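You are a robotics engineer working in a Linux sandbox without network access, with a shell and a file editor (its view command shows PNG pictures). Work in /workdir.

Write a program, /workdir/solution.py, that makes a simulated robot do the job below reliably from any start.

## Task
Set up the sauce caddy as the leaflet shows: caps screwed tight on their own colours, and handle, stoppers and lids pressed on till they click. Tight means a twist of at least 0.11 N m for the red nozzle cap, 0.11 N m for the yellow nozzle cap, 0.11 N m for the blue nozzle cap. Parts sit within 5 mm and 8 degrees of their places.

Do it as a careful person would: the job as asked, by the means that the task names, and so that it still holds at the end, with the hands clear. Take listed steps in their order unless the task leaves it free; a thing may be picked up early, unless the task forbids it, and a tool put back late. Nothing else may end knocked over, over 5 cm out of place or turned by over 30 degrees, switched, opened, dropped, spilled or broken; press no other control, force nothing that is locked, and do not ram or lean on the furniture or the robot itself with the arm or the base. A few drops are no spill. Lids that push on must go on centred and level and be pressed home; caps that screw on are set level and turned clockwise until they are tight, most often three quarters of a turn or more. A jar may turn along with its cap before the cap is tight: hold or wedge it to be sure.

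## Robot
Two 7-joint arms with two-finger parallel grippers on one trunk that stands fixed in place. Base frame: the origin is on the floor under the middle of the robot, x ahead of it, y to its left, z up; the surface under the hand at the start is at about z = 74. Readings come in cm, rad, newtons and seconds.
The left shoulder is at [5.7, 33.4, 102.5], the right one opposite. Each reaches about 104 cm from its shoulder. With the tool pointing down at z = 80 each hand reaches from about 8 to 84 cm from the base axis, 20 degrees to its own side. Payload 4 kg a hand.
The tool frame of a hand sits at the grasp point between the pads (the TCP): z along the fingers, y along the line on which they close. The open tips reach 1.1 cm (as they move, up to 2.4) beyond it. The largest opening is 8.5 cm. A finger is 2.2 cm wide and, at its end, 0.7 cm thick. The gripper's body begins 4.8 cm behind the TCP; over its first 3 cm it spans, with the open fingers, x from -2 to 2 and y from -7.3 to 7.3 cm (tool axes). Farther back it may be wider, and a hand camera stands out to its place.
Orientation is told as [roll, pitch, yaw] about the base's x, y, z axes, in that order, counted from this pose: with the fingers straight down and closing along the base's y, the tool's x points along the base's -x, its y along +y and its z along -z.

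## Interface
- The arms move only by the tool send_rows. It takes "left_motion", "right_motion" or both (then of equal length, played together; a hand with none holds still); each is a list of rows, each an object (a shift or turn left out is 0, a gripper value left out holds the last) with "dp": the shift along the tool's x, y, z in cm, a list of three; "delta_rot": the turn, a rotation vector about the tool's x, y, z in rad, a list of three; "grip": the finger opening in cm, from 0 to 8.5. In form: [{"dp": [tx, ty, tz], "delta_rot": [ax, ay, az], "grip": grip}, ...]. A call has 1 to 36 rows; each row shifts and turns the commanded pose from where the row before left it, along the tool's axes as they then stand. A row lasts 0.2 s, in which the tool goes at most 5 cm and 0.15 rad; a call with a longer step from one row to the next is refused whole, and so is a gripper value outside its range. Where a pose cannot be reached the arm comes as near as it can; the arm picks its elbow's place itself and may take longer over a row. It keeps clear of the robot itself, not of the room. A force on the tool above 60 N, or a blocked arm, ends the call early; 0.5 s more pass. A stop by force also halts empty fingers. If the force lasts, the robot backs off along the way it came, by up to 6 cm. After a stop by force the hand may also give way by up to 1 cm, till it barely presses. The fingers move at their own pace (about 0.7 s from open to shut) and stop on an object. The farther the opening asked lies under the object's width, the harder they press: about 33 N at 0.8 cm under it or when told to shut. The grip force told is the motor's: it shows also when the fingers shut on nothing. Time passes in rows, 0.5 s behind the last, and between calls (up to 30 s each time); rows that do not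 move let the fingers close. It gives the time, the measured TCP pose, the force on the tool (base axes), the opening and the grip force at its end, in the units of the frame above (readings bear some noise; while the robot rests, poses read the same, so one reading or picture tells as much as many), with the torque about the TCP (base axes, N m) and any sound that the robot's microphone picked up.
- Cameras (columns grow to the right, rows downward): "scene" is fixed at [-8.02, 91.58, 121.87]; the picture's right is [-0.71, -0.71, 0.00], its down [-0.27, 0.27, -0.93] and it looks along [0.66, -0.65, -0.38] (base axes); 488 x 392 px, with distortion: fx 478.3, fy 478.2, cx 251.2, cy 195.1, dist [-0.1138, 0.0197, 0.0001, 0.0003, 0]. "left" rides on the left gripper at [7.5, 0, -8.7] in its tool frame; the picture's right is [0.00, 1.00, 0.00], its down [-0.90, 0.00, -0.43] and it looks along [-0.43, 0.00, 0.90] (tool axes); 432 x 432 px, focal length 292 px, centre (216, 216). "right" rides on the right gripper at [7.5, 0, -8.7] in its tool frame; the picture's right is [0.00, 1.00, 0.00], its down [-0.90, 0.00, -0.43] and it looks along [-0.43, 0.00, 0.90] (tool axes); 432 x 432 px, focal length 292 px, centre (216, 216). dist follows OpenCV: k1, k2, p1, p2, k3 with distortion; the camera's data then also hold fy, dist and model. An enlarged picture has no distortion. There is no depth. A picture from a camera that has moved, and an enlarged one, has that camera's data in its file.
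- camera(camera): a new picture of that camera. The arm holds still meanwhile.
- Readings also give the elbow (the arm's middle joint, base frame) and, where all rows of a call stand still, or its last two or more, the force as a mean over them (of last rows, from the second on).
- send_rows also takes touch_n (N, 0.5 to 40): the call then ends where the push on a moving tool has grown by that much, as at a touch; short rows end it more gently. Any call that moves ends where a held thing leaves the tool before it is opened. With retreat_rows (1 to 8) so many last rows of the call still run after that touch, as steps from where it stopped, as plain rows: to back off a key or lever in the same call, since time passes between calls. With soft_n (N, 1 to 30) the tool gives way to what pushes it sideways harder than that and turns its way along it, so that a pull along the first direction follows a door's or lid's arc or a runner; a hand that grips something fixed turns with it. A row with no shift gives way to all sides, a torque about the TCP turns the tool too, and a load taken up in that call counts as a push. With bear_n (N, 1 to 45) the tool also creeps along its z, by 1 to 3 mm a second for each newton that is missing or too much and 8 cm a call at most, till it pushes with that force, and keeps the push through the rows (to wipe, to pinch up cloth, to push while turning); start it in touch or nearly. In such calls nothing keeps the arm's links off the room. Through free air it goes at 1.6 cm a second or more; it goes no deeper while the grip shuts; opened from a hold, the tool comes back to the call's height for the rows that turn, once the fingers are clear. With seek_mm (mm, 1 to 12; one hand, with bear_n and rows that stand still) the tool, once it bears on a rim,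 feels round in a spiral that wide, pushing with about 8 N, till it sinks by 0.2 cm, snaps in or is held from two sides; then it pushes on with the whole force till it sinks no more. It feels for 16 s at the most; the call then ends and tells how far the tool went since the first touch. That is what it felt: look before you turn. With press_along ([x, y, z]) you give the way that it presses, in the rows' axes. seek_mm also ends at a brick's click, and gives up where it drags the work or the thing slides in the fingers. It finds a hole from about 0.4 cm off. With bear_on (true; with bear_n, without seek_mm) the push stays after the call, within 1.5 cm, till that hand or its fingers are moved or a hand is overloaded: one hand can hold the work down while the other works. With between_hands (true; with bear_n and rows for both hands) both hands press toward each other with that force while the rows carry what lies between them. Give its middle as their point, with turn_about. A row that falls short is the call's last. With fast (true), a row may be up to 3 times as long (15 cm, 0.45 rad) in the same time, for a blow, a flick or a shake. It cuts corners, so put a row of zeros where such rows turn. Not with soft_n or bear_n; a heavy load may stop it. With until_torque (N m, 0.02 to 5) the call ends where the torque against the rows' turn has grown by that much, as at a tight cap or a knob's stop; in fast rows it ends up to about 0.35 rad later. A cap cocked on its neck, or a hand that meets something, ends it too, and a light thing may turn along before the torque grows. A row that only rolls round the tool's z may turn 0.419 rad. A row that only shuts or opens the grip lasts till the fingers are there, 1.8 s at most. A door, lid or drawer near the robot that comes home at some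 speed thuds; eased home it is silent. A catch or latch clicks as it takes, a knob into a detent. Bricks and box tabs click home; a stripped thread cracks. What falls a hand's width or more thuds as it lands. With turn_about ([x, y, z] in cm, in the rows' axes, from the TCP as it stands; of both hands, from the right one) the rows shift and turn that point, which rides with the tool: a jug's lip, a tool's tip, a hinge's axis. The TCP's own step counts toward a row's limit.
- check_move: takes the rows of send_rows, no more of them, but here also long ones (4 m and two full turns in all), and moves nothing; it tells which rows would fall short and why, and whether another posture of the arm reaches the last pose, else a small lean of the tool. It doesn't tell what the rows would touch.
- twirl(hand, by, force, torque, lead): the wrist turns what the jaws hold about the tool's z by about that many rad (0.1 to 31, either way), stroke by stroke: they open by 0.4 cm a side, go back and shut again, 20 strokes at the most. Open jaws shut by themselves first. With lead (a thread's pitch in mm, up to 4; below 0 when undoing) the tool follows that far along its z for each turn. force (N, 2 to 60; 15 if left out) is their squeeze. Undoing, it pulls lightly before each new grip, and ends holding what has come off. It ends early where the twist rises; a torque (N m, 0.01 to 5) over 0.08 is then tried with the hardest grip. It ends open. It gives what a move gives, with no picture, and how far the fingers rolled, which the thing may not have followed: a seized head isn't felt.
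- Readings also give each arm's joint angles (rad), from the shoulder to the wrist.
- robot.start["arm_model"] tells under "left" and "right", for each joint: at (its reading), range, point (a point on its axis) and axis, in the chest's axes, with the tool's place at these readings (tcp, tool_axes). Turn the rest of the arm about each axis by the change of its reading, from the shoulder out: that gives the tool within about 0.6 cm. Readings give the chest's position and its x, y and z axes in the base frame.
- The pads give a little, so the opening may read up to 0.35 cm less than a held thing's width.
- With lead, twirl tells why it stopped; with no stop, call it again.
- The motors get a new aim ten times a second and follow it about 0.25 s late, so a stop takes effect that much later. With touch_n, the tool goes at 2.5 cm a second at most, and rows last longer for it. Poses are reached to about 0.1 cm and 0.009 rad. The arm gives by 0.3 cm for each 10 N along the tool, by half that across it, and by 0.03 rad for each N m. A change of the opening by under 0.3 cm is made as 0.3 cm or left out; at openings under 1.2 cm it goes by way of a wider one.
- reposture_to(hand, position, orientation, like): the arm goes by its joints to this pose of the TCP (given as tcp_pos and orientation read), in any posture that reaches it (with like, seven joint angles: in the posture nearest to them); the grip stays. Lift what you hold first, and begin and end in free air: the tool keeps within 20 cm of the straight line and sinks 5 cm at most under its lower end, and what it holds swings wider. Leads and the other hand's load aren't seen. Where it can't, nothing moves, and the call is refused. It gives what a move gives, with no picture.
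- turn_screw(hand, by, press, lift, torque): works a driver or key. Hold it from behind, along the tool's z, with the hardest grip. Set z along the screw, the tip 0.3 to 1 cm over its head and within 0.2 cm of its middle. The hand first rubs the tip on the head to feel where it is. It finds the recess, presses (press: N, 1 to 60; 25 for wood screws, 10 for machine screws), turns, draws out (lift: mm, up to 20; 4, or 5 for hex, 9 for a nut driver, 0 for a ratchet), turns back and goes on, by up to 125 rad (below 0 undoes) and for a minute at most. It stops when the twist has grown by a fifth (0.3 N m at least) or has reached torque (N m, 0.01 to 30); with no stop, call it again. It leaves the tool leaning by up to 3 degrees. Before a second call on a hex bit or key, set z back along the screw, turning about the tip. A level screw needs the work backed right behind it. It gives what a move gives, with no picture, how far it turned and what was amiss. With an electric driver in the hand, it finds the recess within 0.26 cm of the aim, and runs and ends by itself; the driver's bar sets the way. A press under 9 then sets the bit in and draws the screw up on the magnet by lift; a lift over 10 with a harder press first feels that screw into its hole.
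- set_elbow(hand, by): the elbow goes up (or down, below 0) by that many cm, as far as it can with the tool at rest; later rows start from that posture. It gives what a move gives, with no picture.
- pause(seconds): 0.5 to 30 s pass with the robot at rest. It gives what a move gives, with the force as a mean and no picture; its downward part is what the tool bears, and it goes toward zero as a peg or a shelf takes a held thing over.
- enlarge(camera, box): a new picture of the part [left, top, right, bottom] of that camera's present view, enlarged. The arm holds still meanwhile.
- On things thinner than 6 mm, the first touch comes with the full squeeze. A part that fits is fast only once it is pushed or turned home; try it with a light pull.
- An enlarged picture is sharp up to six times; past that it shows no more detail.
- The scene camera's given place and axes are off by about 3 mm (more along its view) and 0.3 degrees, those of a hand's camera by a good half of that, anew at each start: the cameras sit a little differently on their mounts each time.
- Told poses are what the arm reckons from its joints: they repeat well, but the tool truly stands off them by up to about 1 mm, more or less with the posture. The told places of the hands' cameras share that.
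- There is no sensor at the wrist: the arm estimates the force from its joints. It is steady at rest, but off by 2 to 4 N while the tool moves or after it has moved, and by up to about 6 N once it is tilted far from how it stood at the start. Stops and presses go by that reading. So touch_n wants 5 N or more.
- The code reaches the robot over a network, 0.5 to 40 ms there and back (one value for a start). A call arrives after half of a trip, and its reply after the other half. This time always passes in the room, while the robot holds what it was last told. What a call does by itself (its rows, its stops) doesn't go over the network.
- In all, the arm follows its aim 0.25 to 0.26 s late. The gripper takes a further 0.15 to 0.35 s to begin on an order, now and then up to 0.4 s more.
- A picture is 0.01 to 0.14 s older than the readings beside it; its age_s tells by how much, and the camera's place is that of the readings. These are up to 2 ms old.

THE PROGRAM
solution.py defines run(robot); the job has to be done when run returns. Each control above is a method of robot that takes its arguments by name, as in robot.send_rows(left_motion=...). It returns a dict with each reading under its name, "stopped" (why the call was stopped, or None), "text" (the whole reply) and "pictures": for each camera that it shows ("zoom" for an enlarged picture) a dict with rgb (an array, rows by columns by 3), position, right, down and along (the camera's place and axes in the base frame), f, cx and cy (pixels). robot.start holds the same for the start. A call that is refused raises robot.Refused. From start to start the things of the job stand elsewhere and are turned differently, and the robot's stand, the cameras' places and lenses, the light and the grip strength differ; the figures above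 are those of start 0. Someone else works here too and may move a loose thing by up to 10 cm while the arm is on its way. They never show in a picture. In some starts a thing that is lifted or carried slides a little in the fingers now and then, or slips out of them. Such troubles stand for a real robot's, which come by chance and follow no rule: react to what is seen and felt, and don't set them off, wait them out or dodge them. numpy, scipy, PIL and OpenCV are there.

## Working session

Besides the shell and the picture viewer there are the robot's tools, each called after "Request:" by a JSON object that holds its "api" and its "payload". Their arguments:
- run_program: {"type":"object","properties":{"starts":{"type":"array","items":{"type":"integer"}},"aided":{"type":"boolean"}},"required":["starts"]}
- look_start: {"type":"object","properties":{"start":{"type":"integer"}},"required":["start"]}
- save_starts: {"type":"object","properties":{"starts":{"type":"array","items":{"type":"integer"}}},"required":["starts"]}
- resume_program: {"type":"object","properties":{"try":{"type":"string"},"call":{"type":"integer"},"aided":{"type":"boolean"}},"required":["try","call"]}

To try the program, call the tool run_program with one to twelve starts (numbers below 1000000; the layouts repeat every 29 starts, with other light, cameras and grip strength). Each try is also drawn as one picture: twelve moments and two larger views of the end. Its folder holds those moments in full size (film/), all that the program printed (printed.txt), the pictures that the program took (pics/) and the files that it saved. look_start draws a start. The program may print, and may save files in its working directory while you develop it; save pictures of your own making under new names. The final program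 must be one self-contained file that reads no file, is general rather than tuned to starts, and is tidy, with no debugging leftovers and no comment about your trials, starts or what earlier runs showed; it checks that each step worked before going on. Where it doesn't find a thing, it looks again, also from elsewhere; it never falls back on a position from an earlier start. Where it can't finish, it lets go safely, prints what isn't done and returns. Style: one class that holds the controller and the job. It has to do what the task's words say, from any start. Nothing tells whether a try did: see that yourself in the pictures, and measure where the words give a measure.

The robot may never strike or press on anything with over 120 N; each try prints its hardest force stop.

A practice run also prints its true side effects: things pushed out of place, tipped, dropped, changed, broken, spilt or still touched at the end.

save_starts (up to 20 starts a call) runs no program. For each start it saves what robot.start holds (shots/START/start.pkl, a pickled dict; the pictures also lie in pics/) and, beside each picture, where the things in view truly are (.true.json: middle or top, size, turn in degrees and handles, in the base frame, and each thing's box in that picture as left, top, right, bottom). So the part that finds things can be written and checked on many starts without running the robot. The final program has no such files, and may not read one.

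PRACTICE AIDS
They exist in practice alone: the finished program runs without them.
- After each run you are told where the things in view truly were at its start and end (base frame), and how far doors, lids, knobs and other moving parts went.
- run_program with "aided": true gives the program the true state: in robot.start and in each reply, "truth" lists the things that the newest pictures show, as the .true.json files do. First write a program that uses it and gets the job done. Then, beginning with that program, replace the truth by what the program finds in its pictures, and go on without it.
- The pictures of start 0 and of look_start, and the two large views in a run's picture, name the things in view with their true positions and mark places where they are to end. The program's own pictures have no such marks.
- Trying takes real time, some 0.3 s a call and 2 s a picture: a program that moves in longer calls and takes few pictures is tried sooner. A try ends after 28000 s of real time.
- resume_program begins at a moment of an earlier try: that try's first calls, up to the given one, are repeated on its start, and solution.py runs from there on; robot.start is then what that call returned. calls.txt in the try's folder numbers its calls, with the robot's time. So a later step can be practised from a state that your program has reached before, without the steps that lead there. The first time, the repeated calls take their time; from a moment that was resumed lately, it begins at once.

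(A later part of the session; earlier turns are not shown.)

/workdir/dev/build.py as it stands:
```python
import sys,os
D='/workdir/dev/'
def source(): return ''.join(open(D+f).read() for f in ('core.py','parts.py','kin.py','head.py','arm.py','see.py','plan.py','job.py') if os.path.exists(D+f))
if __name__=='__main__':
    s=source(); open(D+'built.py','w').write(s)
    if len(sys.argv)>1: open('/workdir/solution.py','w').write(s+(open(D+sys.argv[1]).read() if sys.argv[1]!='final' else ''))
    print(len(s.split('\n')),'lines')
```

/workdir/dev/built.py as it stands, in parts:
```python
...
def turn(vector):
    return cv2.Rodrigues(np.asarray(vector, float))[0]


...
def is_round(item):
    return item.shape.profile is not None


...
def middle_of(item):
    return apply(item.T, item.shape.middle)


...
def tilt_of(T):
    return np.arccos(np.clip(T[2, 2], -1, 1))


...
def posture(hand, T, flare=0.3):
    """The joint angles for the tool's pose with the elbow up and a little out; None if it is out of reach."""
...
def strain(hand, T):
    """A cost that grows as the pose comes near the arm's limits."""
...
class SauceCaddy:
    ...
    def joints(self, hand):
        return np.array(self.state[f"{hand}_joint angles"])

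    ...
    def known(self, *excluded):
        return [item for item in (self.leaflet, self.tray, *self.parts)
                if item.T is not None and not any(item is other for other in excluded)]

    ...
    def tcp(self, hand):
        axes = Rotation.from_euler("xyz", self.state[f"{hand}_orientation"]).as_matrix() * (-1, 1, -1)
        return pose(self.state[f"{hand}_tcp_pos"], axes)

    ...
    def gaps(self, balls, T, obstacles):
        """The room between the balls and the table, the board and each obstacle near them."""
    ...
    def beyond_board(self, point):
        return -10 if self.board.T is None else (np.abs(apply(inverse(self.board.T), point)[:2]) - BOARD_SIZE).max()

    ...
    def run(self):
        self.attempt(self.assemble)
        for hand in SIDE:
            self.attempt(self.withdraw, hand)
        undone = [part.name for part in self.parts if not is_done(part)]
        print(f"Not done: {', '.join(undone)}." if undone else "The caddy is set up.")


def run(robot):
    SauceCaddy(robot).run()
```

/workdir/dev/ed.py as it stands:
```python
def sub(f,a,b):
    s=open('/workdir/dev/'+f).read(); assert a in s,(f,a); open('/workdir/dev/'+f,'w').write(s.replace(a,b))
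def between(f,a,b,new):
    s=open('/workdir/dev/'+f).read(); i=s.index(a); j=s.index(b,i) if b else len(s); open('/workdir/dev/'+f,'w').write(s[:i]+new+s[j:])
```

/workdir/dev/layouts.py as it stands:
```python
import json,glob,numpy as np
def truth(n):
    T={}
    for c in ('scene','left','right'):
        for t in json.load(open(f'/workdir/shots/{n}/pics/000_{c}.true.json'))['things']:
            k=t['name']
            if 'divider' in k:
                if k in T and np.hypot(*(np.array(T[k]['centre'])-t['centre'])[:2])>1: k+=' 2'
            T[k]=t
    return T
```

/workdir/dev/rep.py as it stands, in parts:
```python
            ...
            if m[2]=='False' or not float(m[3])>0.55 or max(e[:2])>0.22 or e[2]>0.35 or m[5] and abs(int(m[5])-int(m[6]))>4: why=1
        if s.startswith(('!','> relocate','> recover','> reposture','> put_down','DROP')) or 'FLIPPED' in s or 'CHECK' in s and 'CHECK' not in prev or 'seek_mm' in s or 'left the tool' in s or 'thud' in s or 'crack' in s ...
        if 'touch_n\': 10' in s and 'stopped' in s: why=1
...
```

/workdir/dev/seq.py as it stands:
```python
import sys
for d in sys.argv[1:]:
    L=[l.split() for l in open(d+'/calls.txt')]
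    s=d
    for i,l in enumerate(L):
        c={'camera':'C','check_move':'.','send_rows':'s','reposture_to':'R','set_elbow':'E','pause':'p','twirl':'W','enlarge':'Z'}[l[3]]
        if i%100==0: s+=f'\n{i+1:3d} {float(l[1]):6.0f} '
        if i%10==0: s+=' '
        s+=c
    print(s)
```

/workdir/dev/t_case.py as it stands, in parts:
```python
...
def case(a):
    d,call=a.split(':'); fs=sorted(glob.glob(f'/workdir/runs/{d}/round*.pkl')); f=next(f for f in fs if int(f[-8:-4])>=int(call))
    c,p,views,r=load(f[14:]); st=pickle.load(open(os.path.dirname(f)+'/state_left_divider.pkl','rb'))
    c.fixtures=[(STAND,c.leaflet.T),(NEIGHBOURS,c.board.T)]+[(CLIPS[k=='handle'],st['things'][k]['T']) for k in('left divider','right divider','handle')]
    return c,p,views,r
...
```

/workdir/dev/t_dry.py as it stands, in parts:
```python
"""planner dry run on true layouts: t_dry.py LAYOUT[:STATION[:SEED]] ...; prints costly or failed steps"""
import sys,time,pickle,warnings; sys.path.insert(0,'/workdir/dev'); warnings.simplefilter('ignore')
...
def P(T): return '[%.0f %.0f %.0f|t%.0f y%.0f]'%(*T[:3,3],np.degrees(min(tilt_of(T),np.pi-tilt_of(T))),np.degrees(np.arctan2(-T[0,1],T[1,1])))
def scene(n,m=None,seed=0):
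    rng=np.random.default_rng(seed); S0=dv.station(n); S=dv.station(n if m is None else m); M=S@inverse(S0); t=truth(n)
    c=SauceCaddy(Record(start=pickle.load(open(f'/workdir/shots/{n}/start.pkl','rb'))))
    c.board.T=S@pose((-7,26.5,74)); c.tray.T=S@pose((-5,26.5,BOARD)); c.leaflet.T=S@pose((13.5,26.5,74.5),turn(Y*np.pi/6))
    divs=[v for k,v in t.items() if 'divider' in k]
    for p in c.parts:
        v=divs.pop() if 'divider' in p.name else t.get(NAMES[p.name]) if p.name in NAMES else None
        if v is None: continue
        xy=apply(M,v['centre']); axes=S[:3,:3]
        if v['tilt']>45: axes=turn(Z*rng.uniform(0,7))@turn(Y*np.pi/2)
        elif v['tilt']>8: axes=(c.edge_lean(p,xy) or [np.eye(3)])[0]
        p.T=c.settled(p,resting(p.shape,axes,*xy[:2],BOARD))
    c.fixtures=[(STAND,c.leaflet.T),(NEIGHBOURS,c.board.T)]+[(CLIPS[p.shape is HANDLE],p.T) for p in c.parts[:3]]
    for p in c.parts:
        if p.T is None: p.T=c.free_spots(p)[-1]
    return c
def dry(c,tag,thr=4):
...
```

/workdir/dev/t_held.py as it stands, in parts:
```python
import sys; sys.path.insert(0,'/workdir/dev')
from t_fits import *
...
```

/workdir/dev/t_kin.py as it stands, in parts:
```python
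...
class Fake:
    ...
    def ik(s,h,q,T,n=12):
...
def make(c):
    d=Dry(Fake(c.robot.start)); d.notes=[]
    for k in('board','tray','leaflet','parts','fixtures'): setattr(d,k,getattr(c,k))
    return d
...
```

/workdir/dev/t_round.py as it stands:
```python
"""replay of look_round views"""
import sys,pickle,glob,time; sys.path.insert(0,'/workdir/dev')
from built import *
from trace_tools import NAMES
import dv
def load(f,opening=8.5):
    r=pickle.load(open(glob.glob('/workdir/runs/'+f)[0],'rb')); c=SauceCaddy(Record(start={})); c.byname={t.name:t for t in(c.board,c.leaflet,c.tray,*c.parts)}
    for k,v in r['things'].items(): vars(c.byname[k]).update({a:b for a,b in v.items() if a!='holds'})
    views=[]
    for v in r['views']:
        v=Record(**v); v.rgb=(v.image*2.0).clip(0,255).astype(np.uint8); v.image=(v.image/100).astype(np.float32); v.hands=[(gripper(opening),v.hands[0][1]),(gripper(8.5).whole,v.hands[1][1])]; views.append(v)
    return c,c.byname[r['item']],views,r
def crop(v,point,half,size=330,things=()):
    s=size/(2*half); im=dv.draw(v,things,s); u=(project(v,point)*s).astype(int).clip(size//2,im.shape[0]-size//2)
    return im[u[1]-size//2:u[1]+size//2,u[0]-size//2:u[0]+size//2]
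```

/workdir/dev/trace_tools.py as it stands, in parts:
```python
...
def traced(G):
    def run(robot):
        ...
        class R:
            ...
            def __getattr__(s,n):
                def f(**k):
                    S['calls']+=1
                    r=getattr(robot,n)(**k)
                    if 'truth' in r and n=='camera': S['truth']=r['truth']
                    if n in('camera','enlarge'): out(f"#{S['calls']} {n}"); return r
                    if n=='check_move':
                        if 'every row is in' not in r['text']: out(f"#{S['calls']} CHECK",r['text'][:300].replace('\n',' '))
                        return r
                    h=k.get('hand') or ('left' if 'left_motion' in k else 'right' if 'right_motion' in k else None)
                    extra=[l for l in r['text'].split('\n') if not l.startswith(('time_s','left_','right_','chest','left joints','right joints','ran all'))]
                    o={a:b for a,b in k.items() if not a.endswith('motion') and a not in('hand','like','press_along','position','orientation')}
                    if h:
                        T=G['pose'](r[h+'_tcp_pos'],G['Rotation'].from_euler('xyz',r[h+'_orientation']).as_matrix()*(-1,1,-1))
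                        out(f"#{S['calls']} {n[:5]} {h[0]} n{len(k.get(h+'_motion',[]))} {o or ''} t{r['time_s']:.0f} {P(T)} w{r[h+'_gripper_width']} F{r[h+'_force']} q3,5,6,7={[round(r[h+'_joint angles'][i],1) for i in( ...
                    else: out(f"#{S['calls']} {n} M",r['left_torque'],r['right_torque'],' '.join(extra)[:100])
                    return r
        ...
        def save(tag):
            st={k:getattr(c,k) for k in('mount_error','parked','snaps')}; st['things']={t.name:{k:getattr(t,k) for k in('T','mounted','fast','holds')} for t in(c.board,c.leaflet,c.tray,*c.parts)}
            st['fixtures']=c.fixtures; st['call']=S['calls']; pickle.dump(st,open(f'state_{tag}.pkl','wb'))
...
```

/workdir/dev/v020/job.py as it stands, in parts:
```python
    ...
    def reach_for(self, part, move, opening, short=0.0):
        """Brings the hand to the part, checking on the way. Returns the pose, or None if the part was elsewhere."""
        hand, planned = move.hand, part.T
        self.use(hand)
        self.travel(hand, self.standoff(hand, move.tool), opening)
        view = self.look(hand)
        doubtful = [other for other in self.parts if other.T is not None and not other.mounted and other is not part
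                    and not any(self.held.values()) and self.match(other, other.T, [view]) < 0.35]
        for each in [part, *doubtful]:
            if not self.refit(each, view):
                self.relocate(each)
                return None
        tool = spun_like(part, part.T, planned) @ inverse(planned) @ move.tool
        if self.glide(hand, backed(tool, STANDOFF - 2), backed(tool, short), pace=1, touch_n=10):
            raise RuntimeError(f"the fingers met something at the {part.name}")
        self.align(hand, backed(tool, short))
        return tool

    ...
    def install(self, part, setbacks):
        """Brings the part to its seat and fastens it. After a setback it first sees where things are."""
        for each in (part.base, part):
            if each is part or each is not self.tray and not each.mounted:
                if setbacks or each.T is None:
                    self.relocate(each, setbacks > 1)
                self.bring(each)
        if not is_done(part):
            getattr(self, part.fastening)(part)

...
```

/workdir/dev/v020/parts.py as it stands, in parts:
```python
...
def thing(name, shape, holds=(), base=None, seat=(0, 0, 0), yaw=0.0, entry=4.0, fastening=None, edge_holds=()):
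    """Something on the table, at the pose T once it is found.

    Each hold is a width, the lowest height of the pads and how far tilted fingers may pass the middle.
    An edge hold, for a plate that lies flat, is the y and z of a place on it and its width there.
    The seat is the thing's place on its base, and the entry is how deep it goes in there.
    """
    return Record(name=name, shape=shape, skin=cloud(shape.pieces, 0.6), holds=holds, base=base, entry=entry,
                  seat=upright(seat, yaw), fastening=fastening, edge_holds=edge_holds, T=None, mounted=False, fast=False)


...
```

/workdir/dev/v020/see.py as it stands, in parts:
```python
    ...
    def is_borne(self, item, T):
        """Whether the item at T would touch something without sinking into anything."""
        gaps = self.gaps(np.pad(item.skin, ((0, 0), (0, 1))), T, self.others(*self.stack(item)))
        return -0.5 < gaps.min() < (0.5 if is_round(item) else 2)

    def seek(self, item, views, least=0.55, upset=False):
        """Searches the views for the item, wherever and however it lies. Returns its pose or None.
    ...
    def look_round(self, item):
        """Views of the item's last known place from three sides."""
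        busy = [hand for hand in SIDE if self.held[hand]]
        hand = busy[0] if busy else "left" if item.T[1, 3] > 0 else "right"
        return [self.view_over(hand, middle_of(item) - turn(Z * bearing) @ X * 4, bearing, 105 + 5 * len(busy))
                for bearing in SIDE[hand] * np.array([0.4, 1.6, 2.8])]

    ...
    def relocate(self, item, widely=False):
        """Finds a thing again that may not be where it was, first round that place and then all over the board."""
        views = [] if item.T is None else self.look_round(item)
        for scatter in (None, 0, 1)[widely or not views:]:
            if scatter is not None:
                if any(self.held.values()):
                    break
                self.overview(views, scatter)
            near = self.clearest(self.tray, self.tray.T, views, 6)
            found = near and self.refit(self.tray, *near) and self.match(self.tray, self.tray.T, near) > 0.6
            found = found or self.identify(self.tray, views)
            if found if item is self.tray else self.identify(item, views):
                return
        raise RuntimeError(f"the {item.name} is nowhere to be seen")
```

```bash
cd /workdir/dev && export OMP_NUM_THREADS=1; timeout 400 python3 - <<'E' 2>&1 | tail -30
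from t_kin import *
for n in (1,8,9):
    c=scene(n)
    for p in c.parts:
        if tilt_of(p.T)>.5: print(n,p.name,middle_of(p).round(1),p.T[:3,2].round(2),round(c.beyond_board(middle_of(p)),2), truth(n)[NAMES[p.name]])
c=scene(1); dry(c,'1')
E
cat t_stop.py t_drop.py
```

```text
1 yellow stopper [57.6 60.4 74.8] [-0.25 -0.97  0.  ] 0.79 {'name': 'yellow tip stopper', 'centre': [57.6, 60.4, 74.8], 'size': [1.7, 1.7, 2.0], 'yaw': 162.0, 'tilt': 90, 'foot_top_z': [73.8, 75.9]}
1 blue stopper [59.3 53.8 74.8] [-0.31  0.95  0.  ] 0.85 {'name': 'blue tip stopper', 'centre': [59.3, 53.8, 74.8], 'size': [1.7, 1.7, 2.0], 'yaw': -76.0, 'tilt': 90, 'foot_top_z': [73.8, 75.9]}
1 shaker [ 60.8 -33.5  76.3] [0.96 0.28 0.  ] 7.28 {'name': 'steel pepper shaker', 'centre': [60.8, -33.5, 76.2], 'size': [4.6, 4.6, 8.8], 'yaw': -166.0, 'tilt': 91, 'foot_top_z': [73.3, 79.2], 'box': [0, 252, 53, 286]}
8 blue stopper [72.5 30.9 74.8] [-0.25 -0.97  0.  ] 2.44 {'name': 'blue tip stopper', 'centre': [72.5, 30.9, 74.8], 'size': [1.7, 1.7, 2.0], 'yaw': 76.0, 'tilt': 90, 'foot_top_z': [73.8, 75.9]}
9 blue stopper [59.9 34.7 74.8] [-0.25 -0.97  0.  ] 1.48 {'name': 'blue tip stopper', 'centre': [59.9, 34.7, 74.8], 'size': [1.7, 1.7, 2.0], 'yaw': -176.0, 'tilt': 90, 'foot_top_z': [73.8, 75.9]}
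1 88s FAIL blue stopper at [60 53 75|t90 y108] 36s | shaker HAND 7.1 r [60 -33 77|t31 y-164] tilt1.0 25s
"""planner on stoppers that fell off the board's edge: t_stop.py SEED COUNT"""
from t_dry import *
def case(seed):
    rng=np.random.default_rng(seed)
    while 1:
        n=int(rng.integers(20)); c=scene(n,n,seed); k=rng.choice(['yellow','red','blue'])+' stopper'
        for p in c.parts:
            if p.name==k: break
            p.T=p.base.T@p.seat; p.mounted=True
        e=rng.integers(3); b=rng.choice([1.0,1.5,2.4]); a=rng.uniform(-1,1)*(b-1)*0.7
        x,y,yaw=[(15.5+b,rng.uniform(0,42),0),(-15.5-b,rng.uniform(0,42),np.pi),(rng.uniform(-15,15),42+b,np.pi/2)][e]
        p.T=c.board.T@resting(p.shape,turn(Z*(yaw+a))@turn(Y*np.pi/2),x,y,0)
        if min(distance(s,T,apply(p.T,p.skin)).min() for s,T in c.obstacles(p))>3: return c,p,f'L{n} edge{e} b{b} ({x:.0f},{y:.0f})'
if __name__=='__main__':
  for seed in range(int(sys.argv[1]),int(sys.argv[1])+int(sys.argv[2])):
    c,p,tag=case(seed); src=P(p.T); out=[]; t=time.time()
    for j in range(4):
        try: mv=c.next_move(p)
        except RuntimeError: out.append('FAIL picks=%d'%len(list(c.moves(p,p.T,SIDE,lambda:25)))); break
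        kind='HAND' if mv.goal is None else 'seat' if is_seat(mv.goal) else 'stage t%.0f'%np.degrees(tilt_of(mv.goal))
        out.append(f'{kind} {mv.hand[0]} {mv.tilt:.1f} c{mv.cost:.1f}')
        if kind[:5]!='stage': break
        p.T=mv.goal
    print(seed,tag,p.name,src,*out,'%.0fs'%(time.time()-t),flush=True)
"""planner on parts dropped near their places: t_drop.py SEED COUNT KINDS"""
from t_dry import *
def case(seed,kinds):
    rng=np.random.default_rng(seed)
    while 1:
        n=int(rng.integers(20)); c=scene(n,n,seed); k=rng.choice([p.name for p in c.parts if any(w in p.name for w in kinds)])
        for p in c.parts:
            if p.name==k: break
            p.T=p.base.T@p.seat; p.mounted=True
        tilt=np.pi if 'lid' in k else rng.choice([np.pi/2,np.pi/2,np.pi]) if 'stopper' in k else rng.choice([np.pi/2,2.15]) if 'cap' in k else np.pi/2
        xy=middle_of(p)[:2]+rng.normal(0,3.5,2); axes=turn(Z*rng.uniform(0,7))@turn(Y*tilt)
        if not is_round(p): axes=turn(Z*(rng.normal(0,.3)+np.pi*rng.integers(2)))@p.T[:3,:3]@turn(Y*tilt)
        for g in(TABLE,BOARD):
            p.T=resting(p.shape,axes,*xy,g); b=[c.beyond_board(q) for q in apply(p.T,p.shape.corners)]
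            if (min(b)>0 if g==TABLE else c.beyond_board(middle_of(p))<0) and min(distance(s,T,apply(p.T,p.skin)).min() for s,T in c.obstacles(p))>0:
                return c,p,'L%d b%.1f room%.1f tilt%.1f'%(n,min(b),min(distance(s,T,apply(p.T,p.skin)).min() for s,T in c.obstacles(p)),tilt)
if __name__=='__main__':
  for seed in range(int(sys.argv[1]),int(sys.argv[1])+int(sys.argv[2])):
    c,p,tag=case(seed,sys.argv[3].split(',')); src=P(p.T); out=[]; t=time.time()
    for j in range(4):
        try: mv=c.next_move(p)
        except RuntimeError: out.append('FAIL picks=%d'%len(list(c.moves(p,p.T,SIDE,lambda:25)))); break
        kind='HAND' if mv.goal is None else 'seat' if is_seat(mv.goal) else 'stage t%.0f'%np.degrees(tilt_of(mv.goal))
        out.append(f'{kind} {mv.hand[0]} {mv.tilt:.1f} c{mv.cost:.1f}')
        if kind[:5]!='stage': break
        p.T=mv.goal
    print(seed,tag,p.name,src,*out,'%.0fs'%(time.time()-t),flush=True)
```

```bash
cd /workdir/dev && python3 - <<'E'
from ed import *
sub('t_dry.py',"""axes=turn(Z*rng.uniform(0,7))@turn(Y*np.pi/2)
""","""
            o=[c.beyond_board(xy+w)-c.beyond_board(xy-w) for w in(X,Y)]
            axes=turn(Z*(np.arctan2(o[1],o[0])+rng.normal(0,0.02 if 'stopper' in p.name else 0.3)))@turn(Y*np.pi/2)
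""")
E
export OMP_NUM_THREADS=1; (timeout 570 python3 t_kin.py 1 2 3 4 6 8 9 10 > /tmp/dry1.txt 2>&1 & timeout 570 python3 t_kin.py 12 13 16 17 19 5 11 7 18 > /tmp/dry2.txt 2>&1; wait; cat /tmp/dry1.txt /tmp/dry2.txt)
```

```text
1 67s {'R': 15, 'E': 11, 's': 434, 'fail': 0} elbow (115, 'pink lid') 
2 42s {'R': 14, 'E': 11, 's': 407, 'fail': 0} elbow (113, 'left divider') 
3 102s {'R': 14, 'E': 14, 's': 443, 'fail': 0} elbow (107, 'chilli bottle') R:chilli bottle
4 38s {'R': 9, 'E': 10, 's': 393, 'fail': 0} elbow (119, 'left divider') 
6 50s {'R': 12, 'E': 13, 's': 420, 'fail': 0} elbow (121, 'soy bottle') 
8 63s {'R': 10, 'E': 9, 's': 401, 'fail': 0} elbow (108, 'blue stopper') 
9 40s {'R': 11, 'E': 12, 's': 408, 'fail': 0} elbow (116, 'red stopper') 
10 52s {'R': 19, 'E': 15, 's': 438, 'fail': 0} elbow (113, 'blue cap') 
12 38s {'R': 10, 'E': 9, 's': 405, 'fail': 0} elbow (114, 'left divider') 
13 44s {'R': 12, 'E': 12, 's': 405, 'fail': 0} elbow (121, 'soy bottle') 
16 43s {'R': 12, 'E': 10, 's': 401, 'fail': 0} elbow (117, 'red stopper') 
17 86s {'R': 14, 'E': 14, 's': 416, 'fail': 0} elbow (122, 'blue cap') 
19 40s {'R': 11, 'E': 15, 's': 400, 'fail': 0} elbow (115, 'green lid') 
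5 45s {'R': 11, 'E': 14, 's': 422, 'fail': 0} elbow (114, 'pink lid') 
11 44s {'R': 13, 'E': 14, 's': 425, 'fail': 0} elbow (114, 'left divider') 
7 90s {'R': 15, 'E': 12, 's': 430, 'fail': 0} elbow (120, 'yellow stopper') 
18 79s {'R': 11, 'E': 12, 's': 427, 'fail': 1} elbow (116, 'blue stopper') !shaker: a pose is out of the right arm's reach bring>pick>reach_for>glide
```

```bash
cd /workdir/dev && export OMP_NUM_THREADS=1; mkdir -p /tmp/old && cd /tmp/old && cat /workdir/dev/v020/{core,parts,kin,head,arm,see,plan,job}.py > built.py && for f in t_kin t_dry; do sed "s#sys.path.insert(0,'/workdir/dev')#sys.path.insert(1,'/workdir/dev')#" /workdir/dev/$f.py > $f.py; done && (timeout 400 python3 t_kin.py 5 11 15 > /tmp/dry1.txt 2>&1 &
cd /workdir/dev; timeout 300 python3 - <<'E'
from t_kin import *
d=make(scene(18))
g=d.glide
def glide(h,*p,**k):
    try: return g(h,*p,**k)
    except RuntimeError:
        print(d.joints(h).round(2),posture(h,d.tcp(h)).round(2),posture(h,p[-1]).round(2),P(p[-1]),strain(h,p[-1]),d.robot.ik(h,d.joints(h),p[-1])); raise
d.glide=glide
d.run()
E
wait; cat /tmp/dry1.txt)
```

```text
[-3.05 -0.86 -1.79  2.01 -0.77  1.14  3.05] [-1.13  0.52 -0.6   2.04  0.46  0.89  1.67] [-1.06  0.67 -0.49  2.13  0.65  0.66  1.51] [28 -56 77|t10 y-98] 0.04509165002811156 (array([-3.05433   , -0.98148387, -1.93576261,  2.09928016, -0.91270703,
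        0.95618009,  3.05433   ]), np.False_)
The caddy is set up.
5 43s {'R': 11, 'E': 12, 's': 383, 'fail': 0} elbow (78, 'peanut bottle') 
11 44s {'R': 14, 'E': 14, 's': 385, 'fail': 0} elbow (114, 'left divider') 
15 73s {'R': 10, 'E': 8, 's': 392, 'fail': 1} elbow (114, 'peanut bottle') !peanut bottle: a pose is out of the right arm's reach bring>take_over>pick>glide
```

```bash
cd /workdir/dev && export OMP_NUM_THREADS=1; ls ../runs/019_start16/round* | head -8; timeout 500 python3 t_case.py 019_start16:403 019_start17:1617; python3 - <<'E'
from t_case import *
c,p,views,r=case('019_start16:403')
t=[t for t in r['truth'] if 'soy' in t['name']][0]; print(t)
ims=[crop(v,np.array(t['centre']),110,400,[(q.shape,q.T) for q in c.known(p,c.leaflet)]) for v in views]
dv.Image.fromarray(np.hstack(ims)).save('/tmp/a.png')
E
```

```text
../runs/019_start16/round0075.pkl
../runs/019_start16/round0084.pkl
../runs/019_start16/round0137.pkl
../runs/019_start16/round0190.pkl
../runs/019_start16/round0284.pkl
../runs/019_start16/round0305.pkl
../runs/019_start16/round0423.pkl
../runs/019_start16/round0524.pkl
019_start16:403 soy bottle NONE [([43.2, -8.1, 77.2], 91)]
019_start17:1617 red stopper q0.95 [38.8  7.  75.6] 90 [([38.7, 7.0, 75.6], 90)] FAIL picks=0 47s
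{'name': 'sweet soy sauce bottle', 'centre': [43.2, -8.1, 77.2], 'size': [5.0, 5.0, 11.9], 'yaw': 10.0, 'tilt': 91, 'foot_top_z': [74.0, 80.5]}
```

View /tmp/a.png

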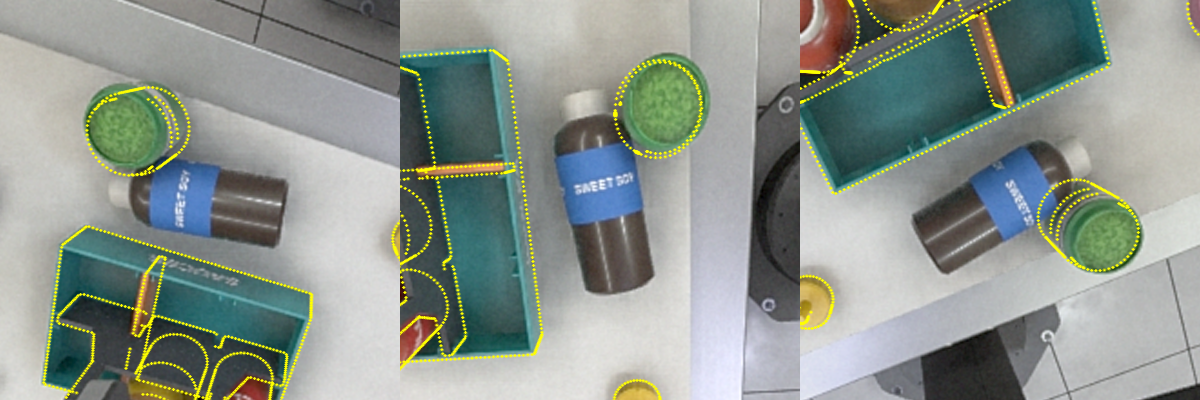

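```bash
cd /workdir/dev && export OMP_NUM_THREADS=1; python3 - <<'E'
from ed import *
sub('see.py','''        """Whether the item at T would touch something without sinking into anything."""''','''        """Whether the item at T would touch something without sinking far into anything."""''')
sub('see.py','''return -0.5 < gaps.min() < (0.5 if is_round(item) else 2)''','''return -max(item.shape.bound / 4, 0.5) < gaps.min() < (0.5 if is_round(item) else 2)''')
E
python3 build.py; timeout 500 python3 t_case.py 019_start16:403; python3 - <<'E'
from t_case import *
c,p,views,r=case('019_start17:1617')
t=[t for t in r['truth'] if 'red tip' in t['name']][0]; print(t)
p.T=c.seek(p,views,.55,True)
ims=[crop(v,np.array(t['centre']),110,400,[(q.shape,q.T) for q in c.known(c.leaflet)]) for v in views]
dv.Image.fromarray(np.hstack(ims)).save('/tmp/a.png')
E
```

```text
1794 lines
019_start16:403 soy bottle q0.85 [43.1 -8.2 77.3] 90 [([43.2, -8.1, 77.2], 91)] right w5.0/6.7 tilt1.57 y0.0 [43 -7 78|t0 y-77] c5.7 HAND 12s
{'name': 'red tip stopper', 'centre': [38.7, 7.0, 75.6], 'size': [1.7, 1.7, 2.0], 'yaw': 166.0, 'tilt': 90, 'foot_top_z': [74.6, 76.7]}
```

View /tmp/a.png

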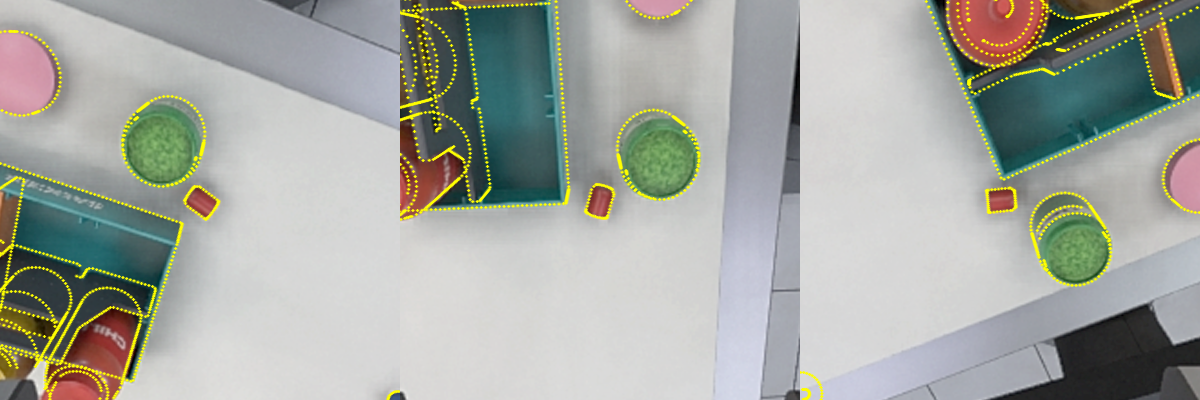

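```bash
cd /workdir/dev && python3 - <<'E'
from ed import *
sub('parts.py','''T=None, mounted=False, fast=False)''','''T=None, mounted=False, fast=False, lost=False)''')
sub('see.py','''        views = [] if item.T is None else self.look_round(item)
''','''        views, item.lost = [] if item.T is None else self.look_round(item), False
''')
sub('see.py','''        raise RuntimeError(f"the {item.name} is nowhere to be seen")''','''        item.lost = True
        raise RuntimeError(f"the {item.name} is nowhere to be seen")''')
sub('job.py','''        doubtful = [other for other in self.parts if other.T is not None and not other.mounted and other is not part
''','''        doubtful = [other for other in self.known(self.leaflet, self.tray, part) if not other.mounted and not other.lost
''')
sub('job.py','''if setbacks or each.T is None:''','''if setbacks or each.lost or each.T is None:''')
sub('trace_tools.py',''' q3,5,6,7=''',''' e{r[h+'_elbow'][2]:.0f} q3,5,6,7=''')
sub('rep.py',''' or 'pace' in s''',''' or 'leant' in s or 'blocked' in s or re.search(r' e(\\d\\d|10[0-7]) q3',s) and not re.search(r' e(\\d\\d|10[0-7]) q3',prev) or 'pace' in s''')
E
echo '{"draw":0,"setbacks":14,"until":"peanut bottle","drop":{"seed":2,"h":[3,16],"tilt":[0,0.12],"more":2,"p":{"divider":1.0,"handle":0.8}}}' > opt.json; python3 build.py tail.py; python3 lint.py
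```

```text
1795 lines
unused globals ['y']
unused methods set()
long lines 21 146
```

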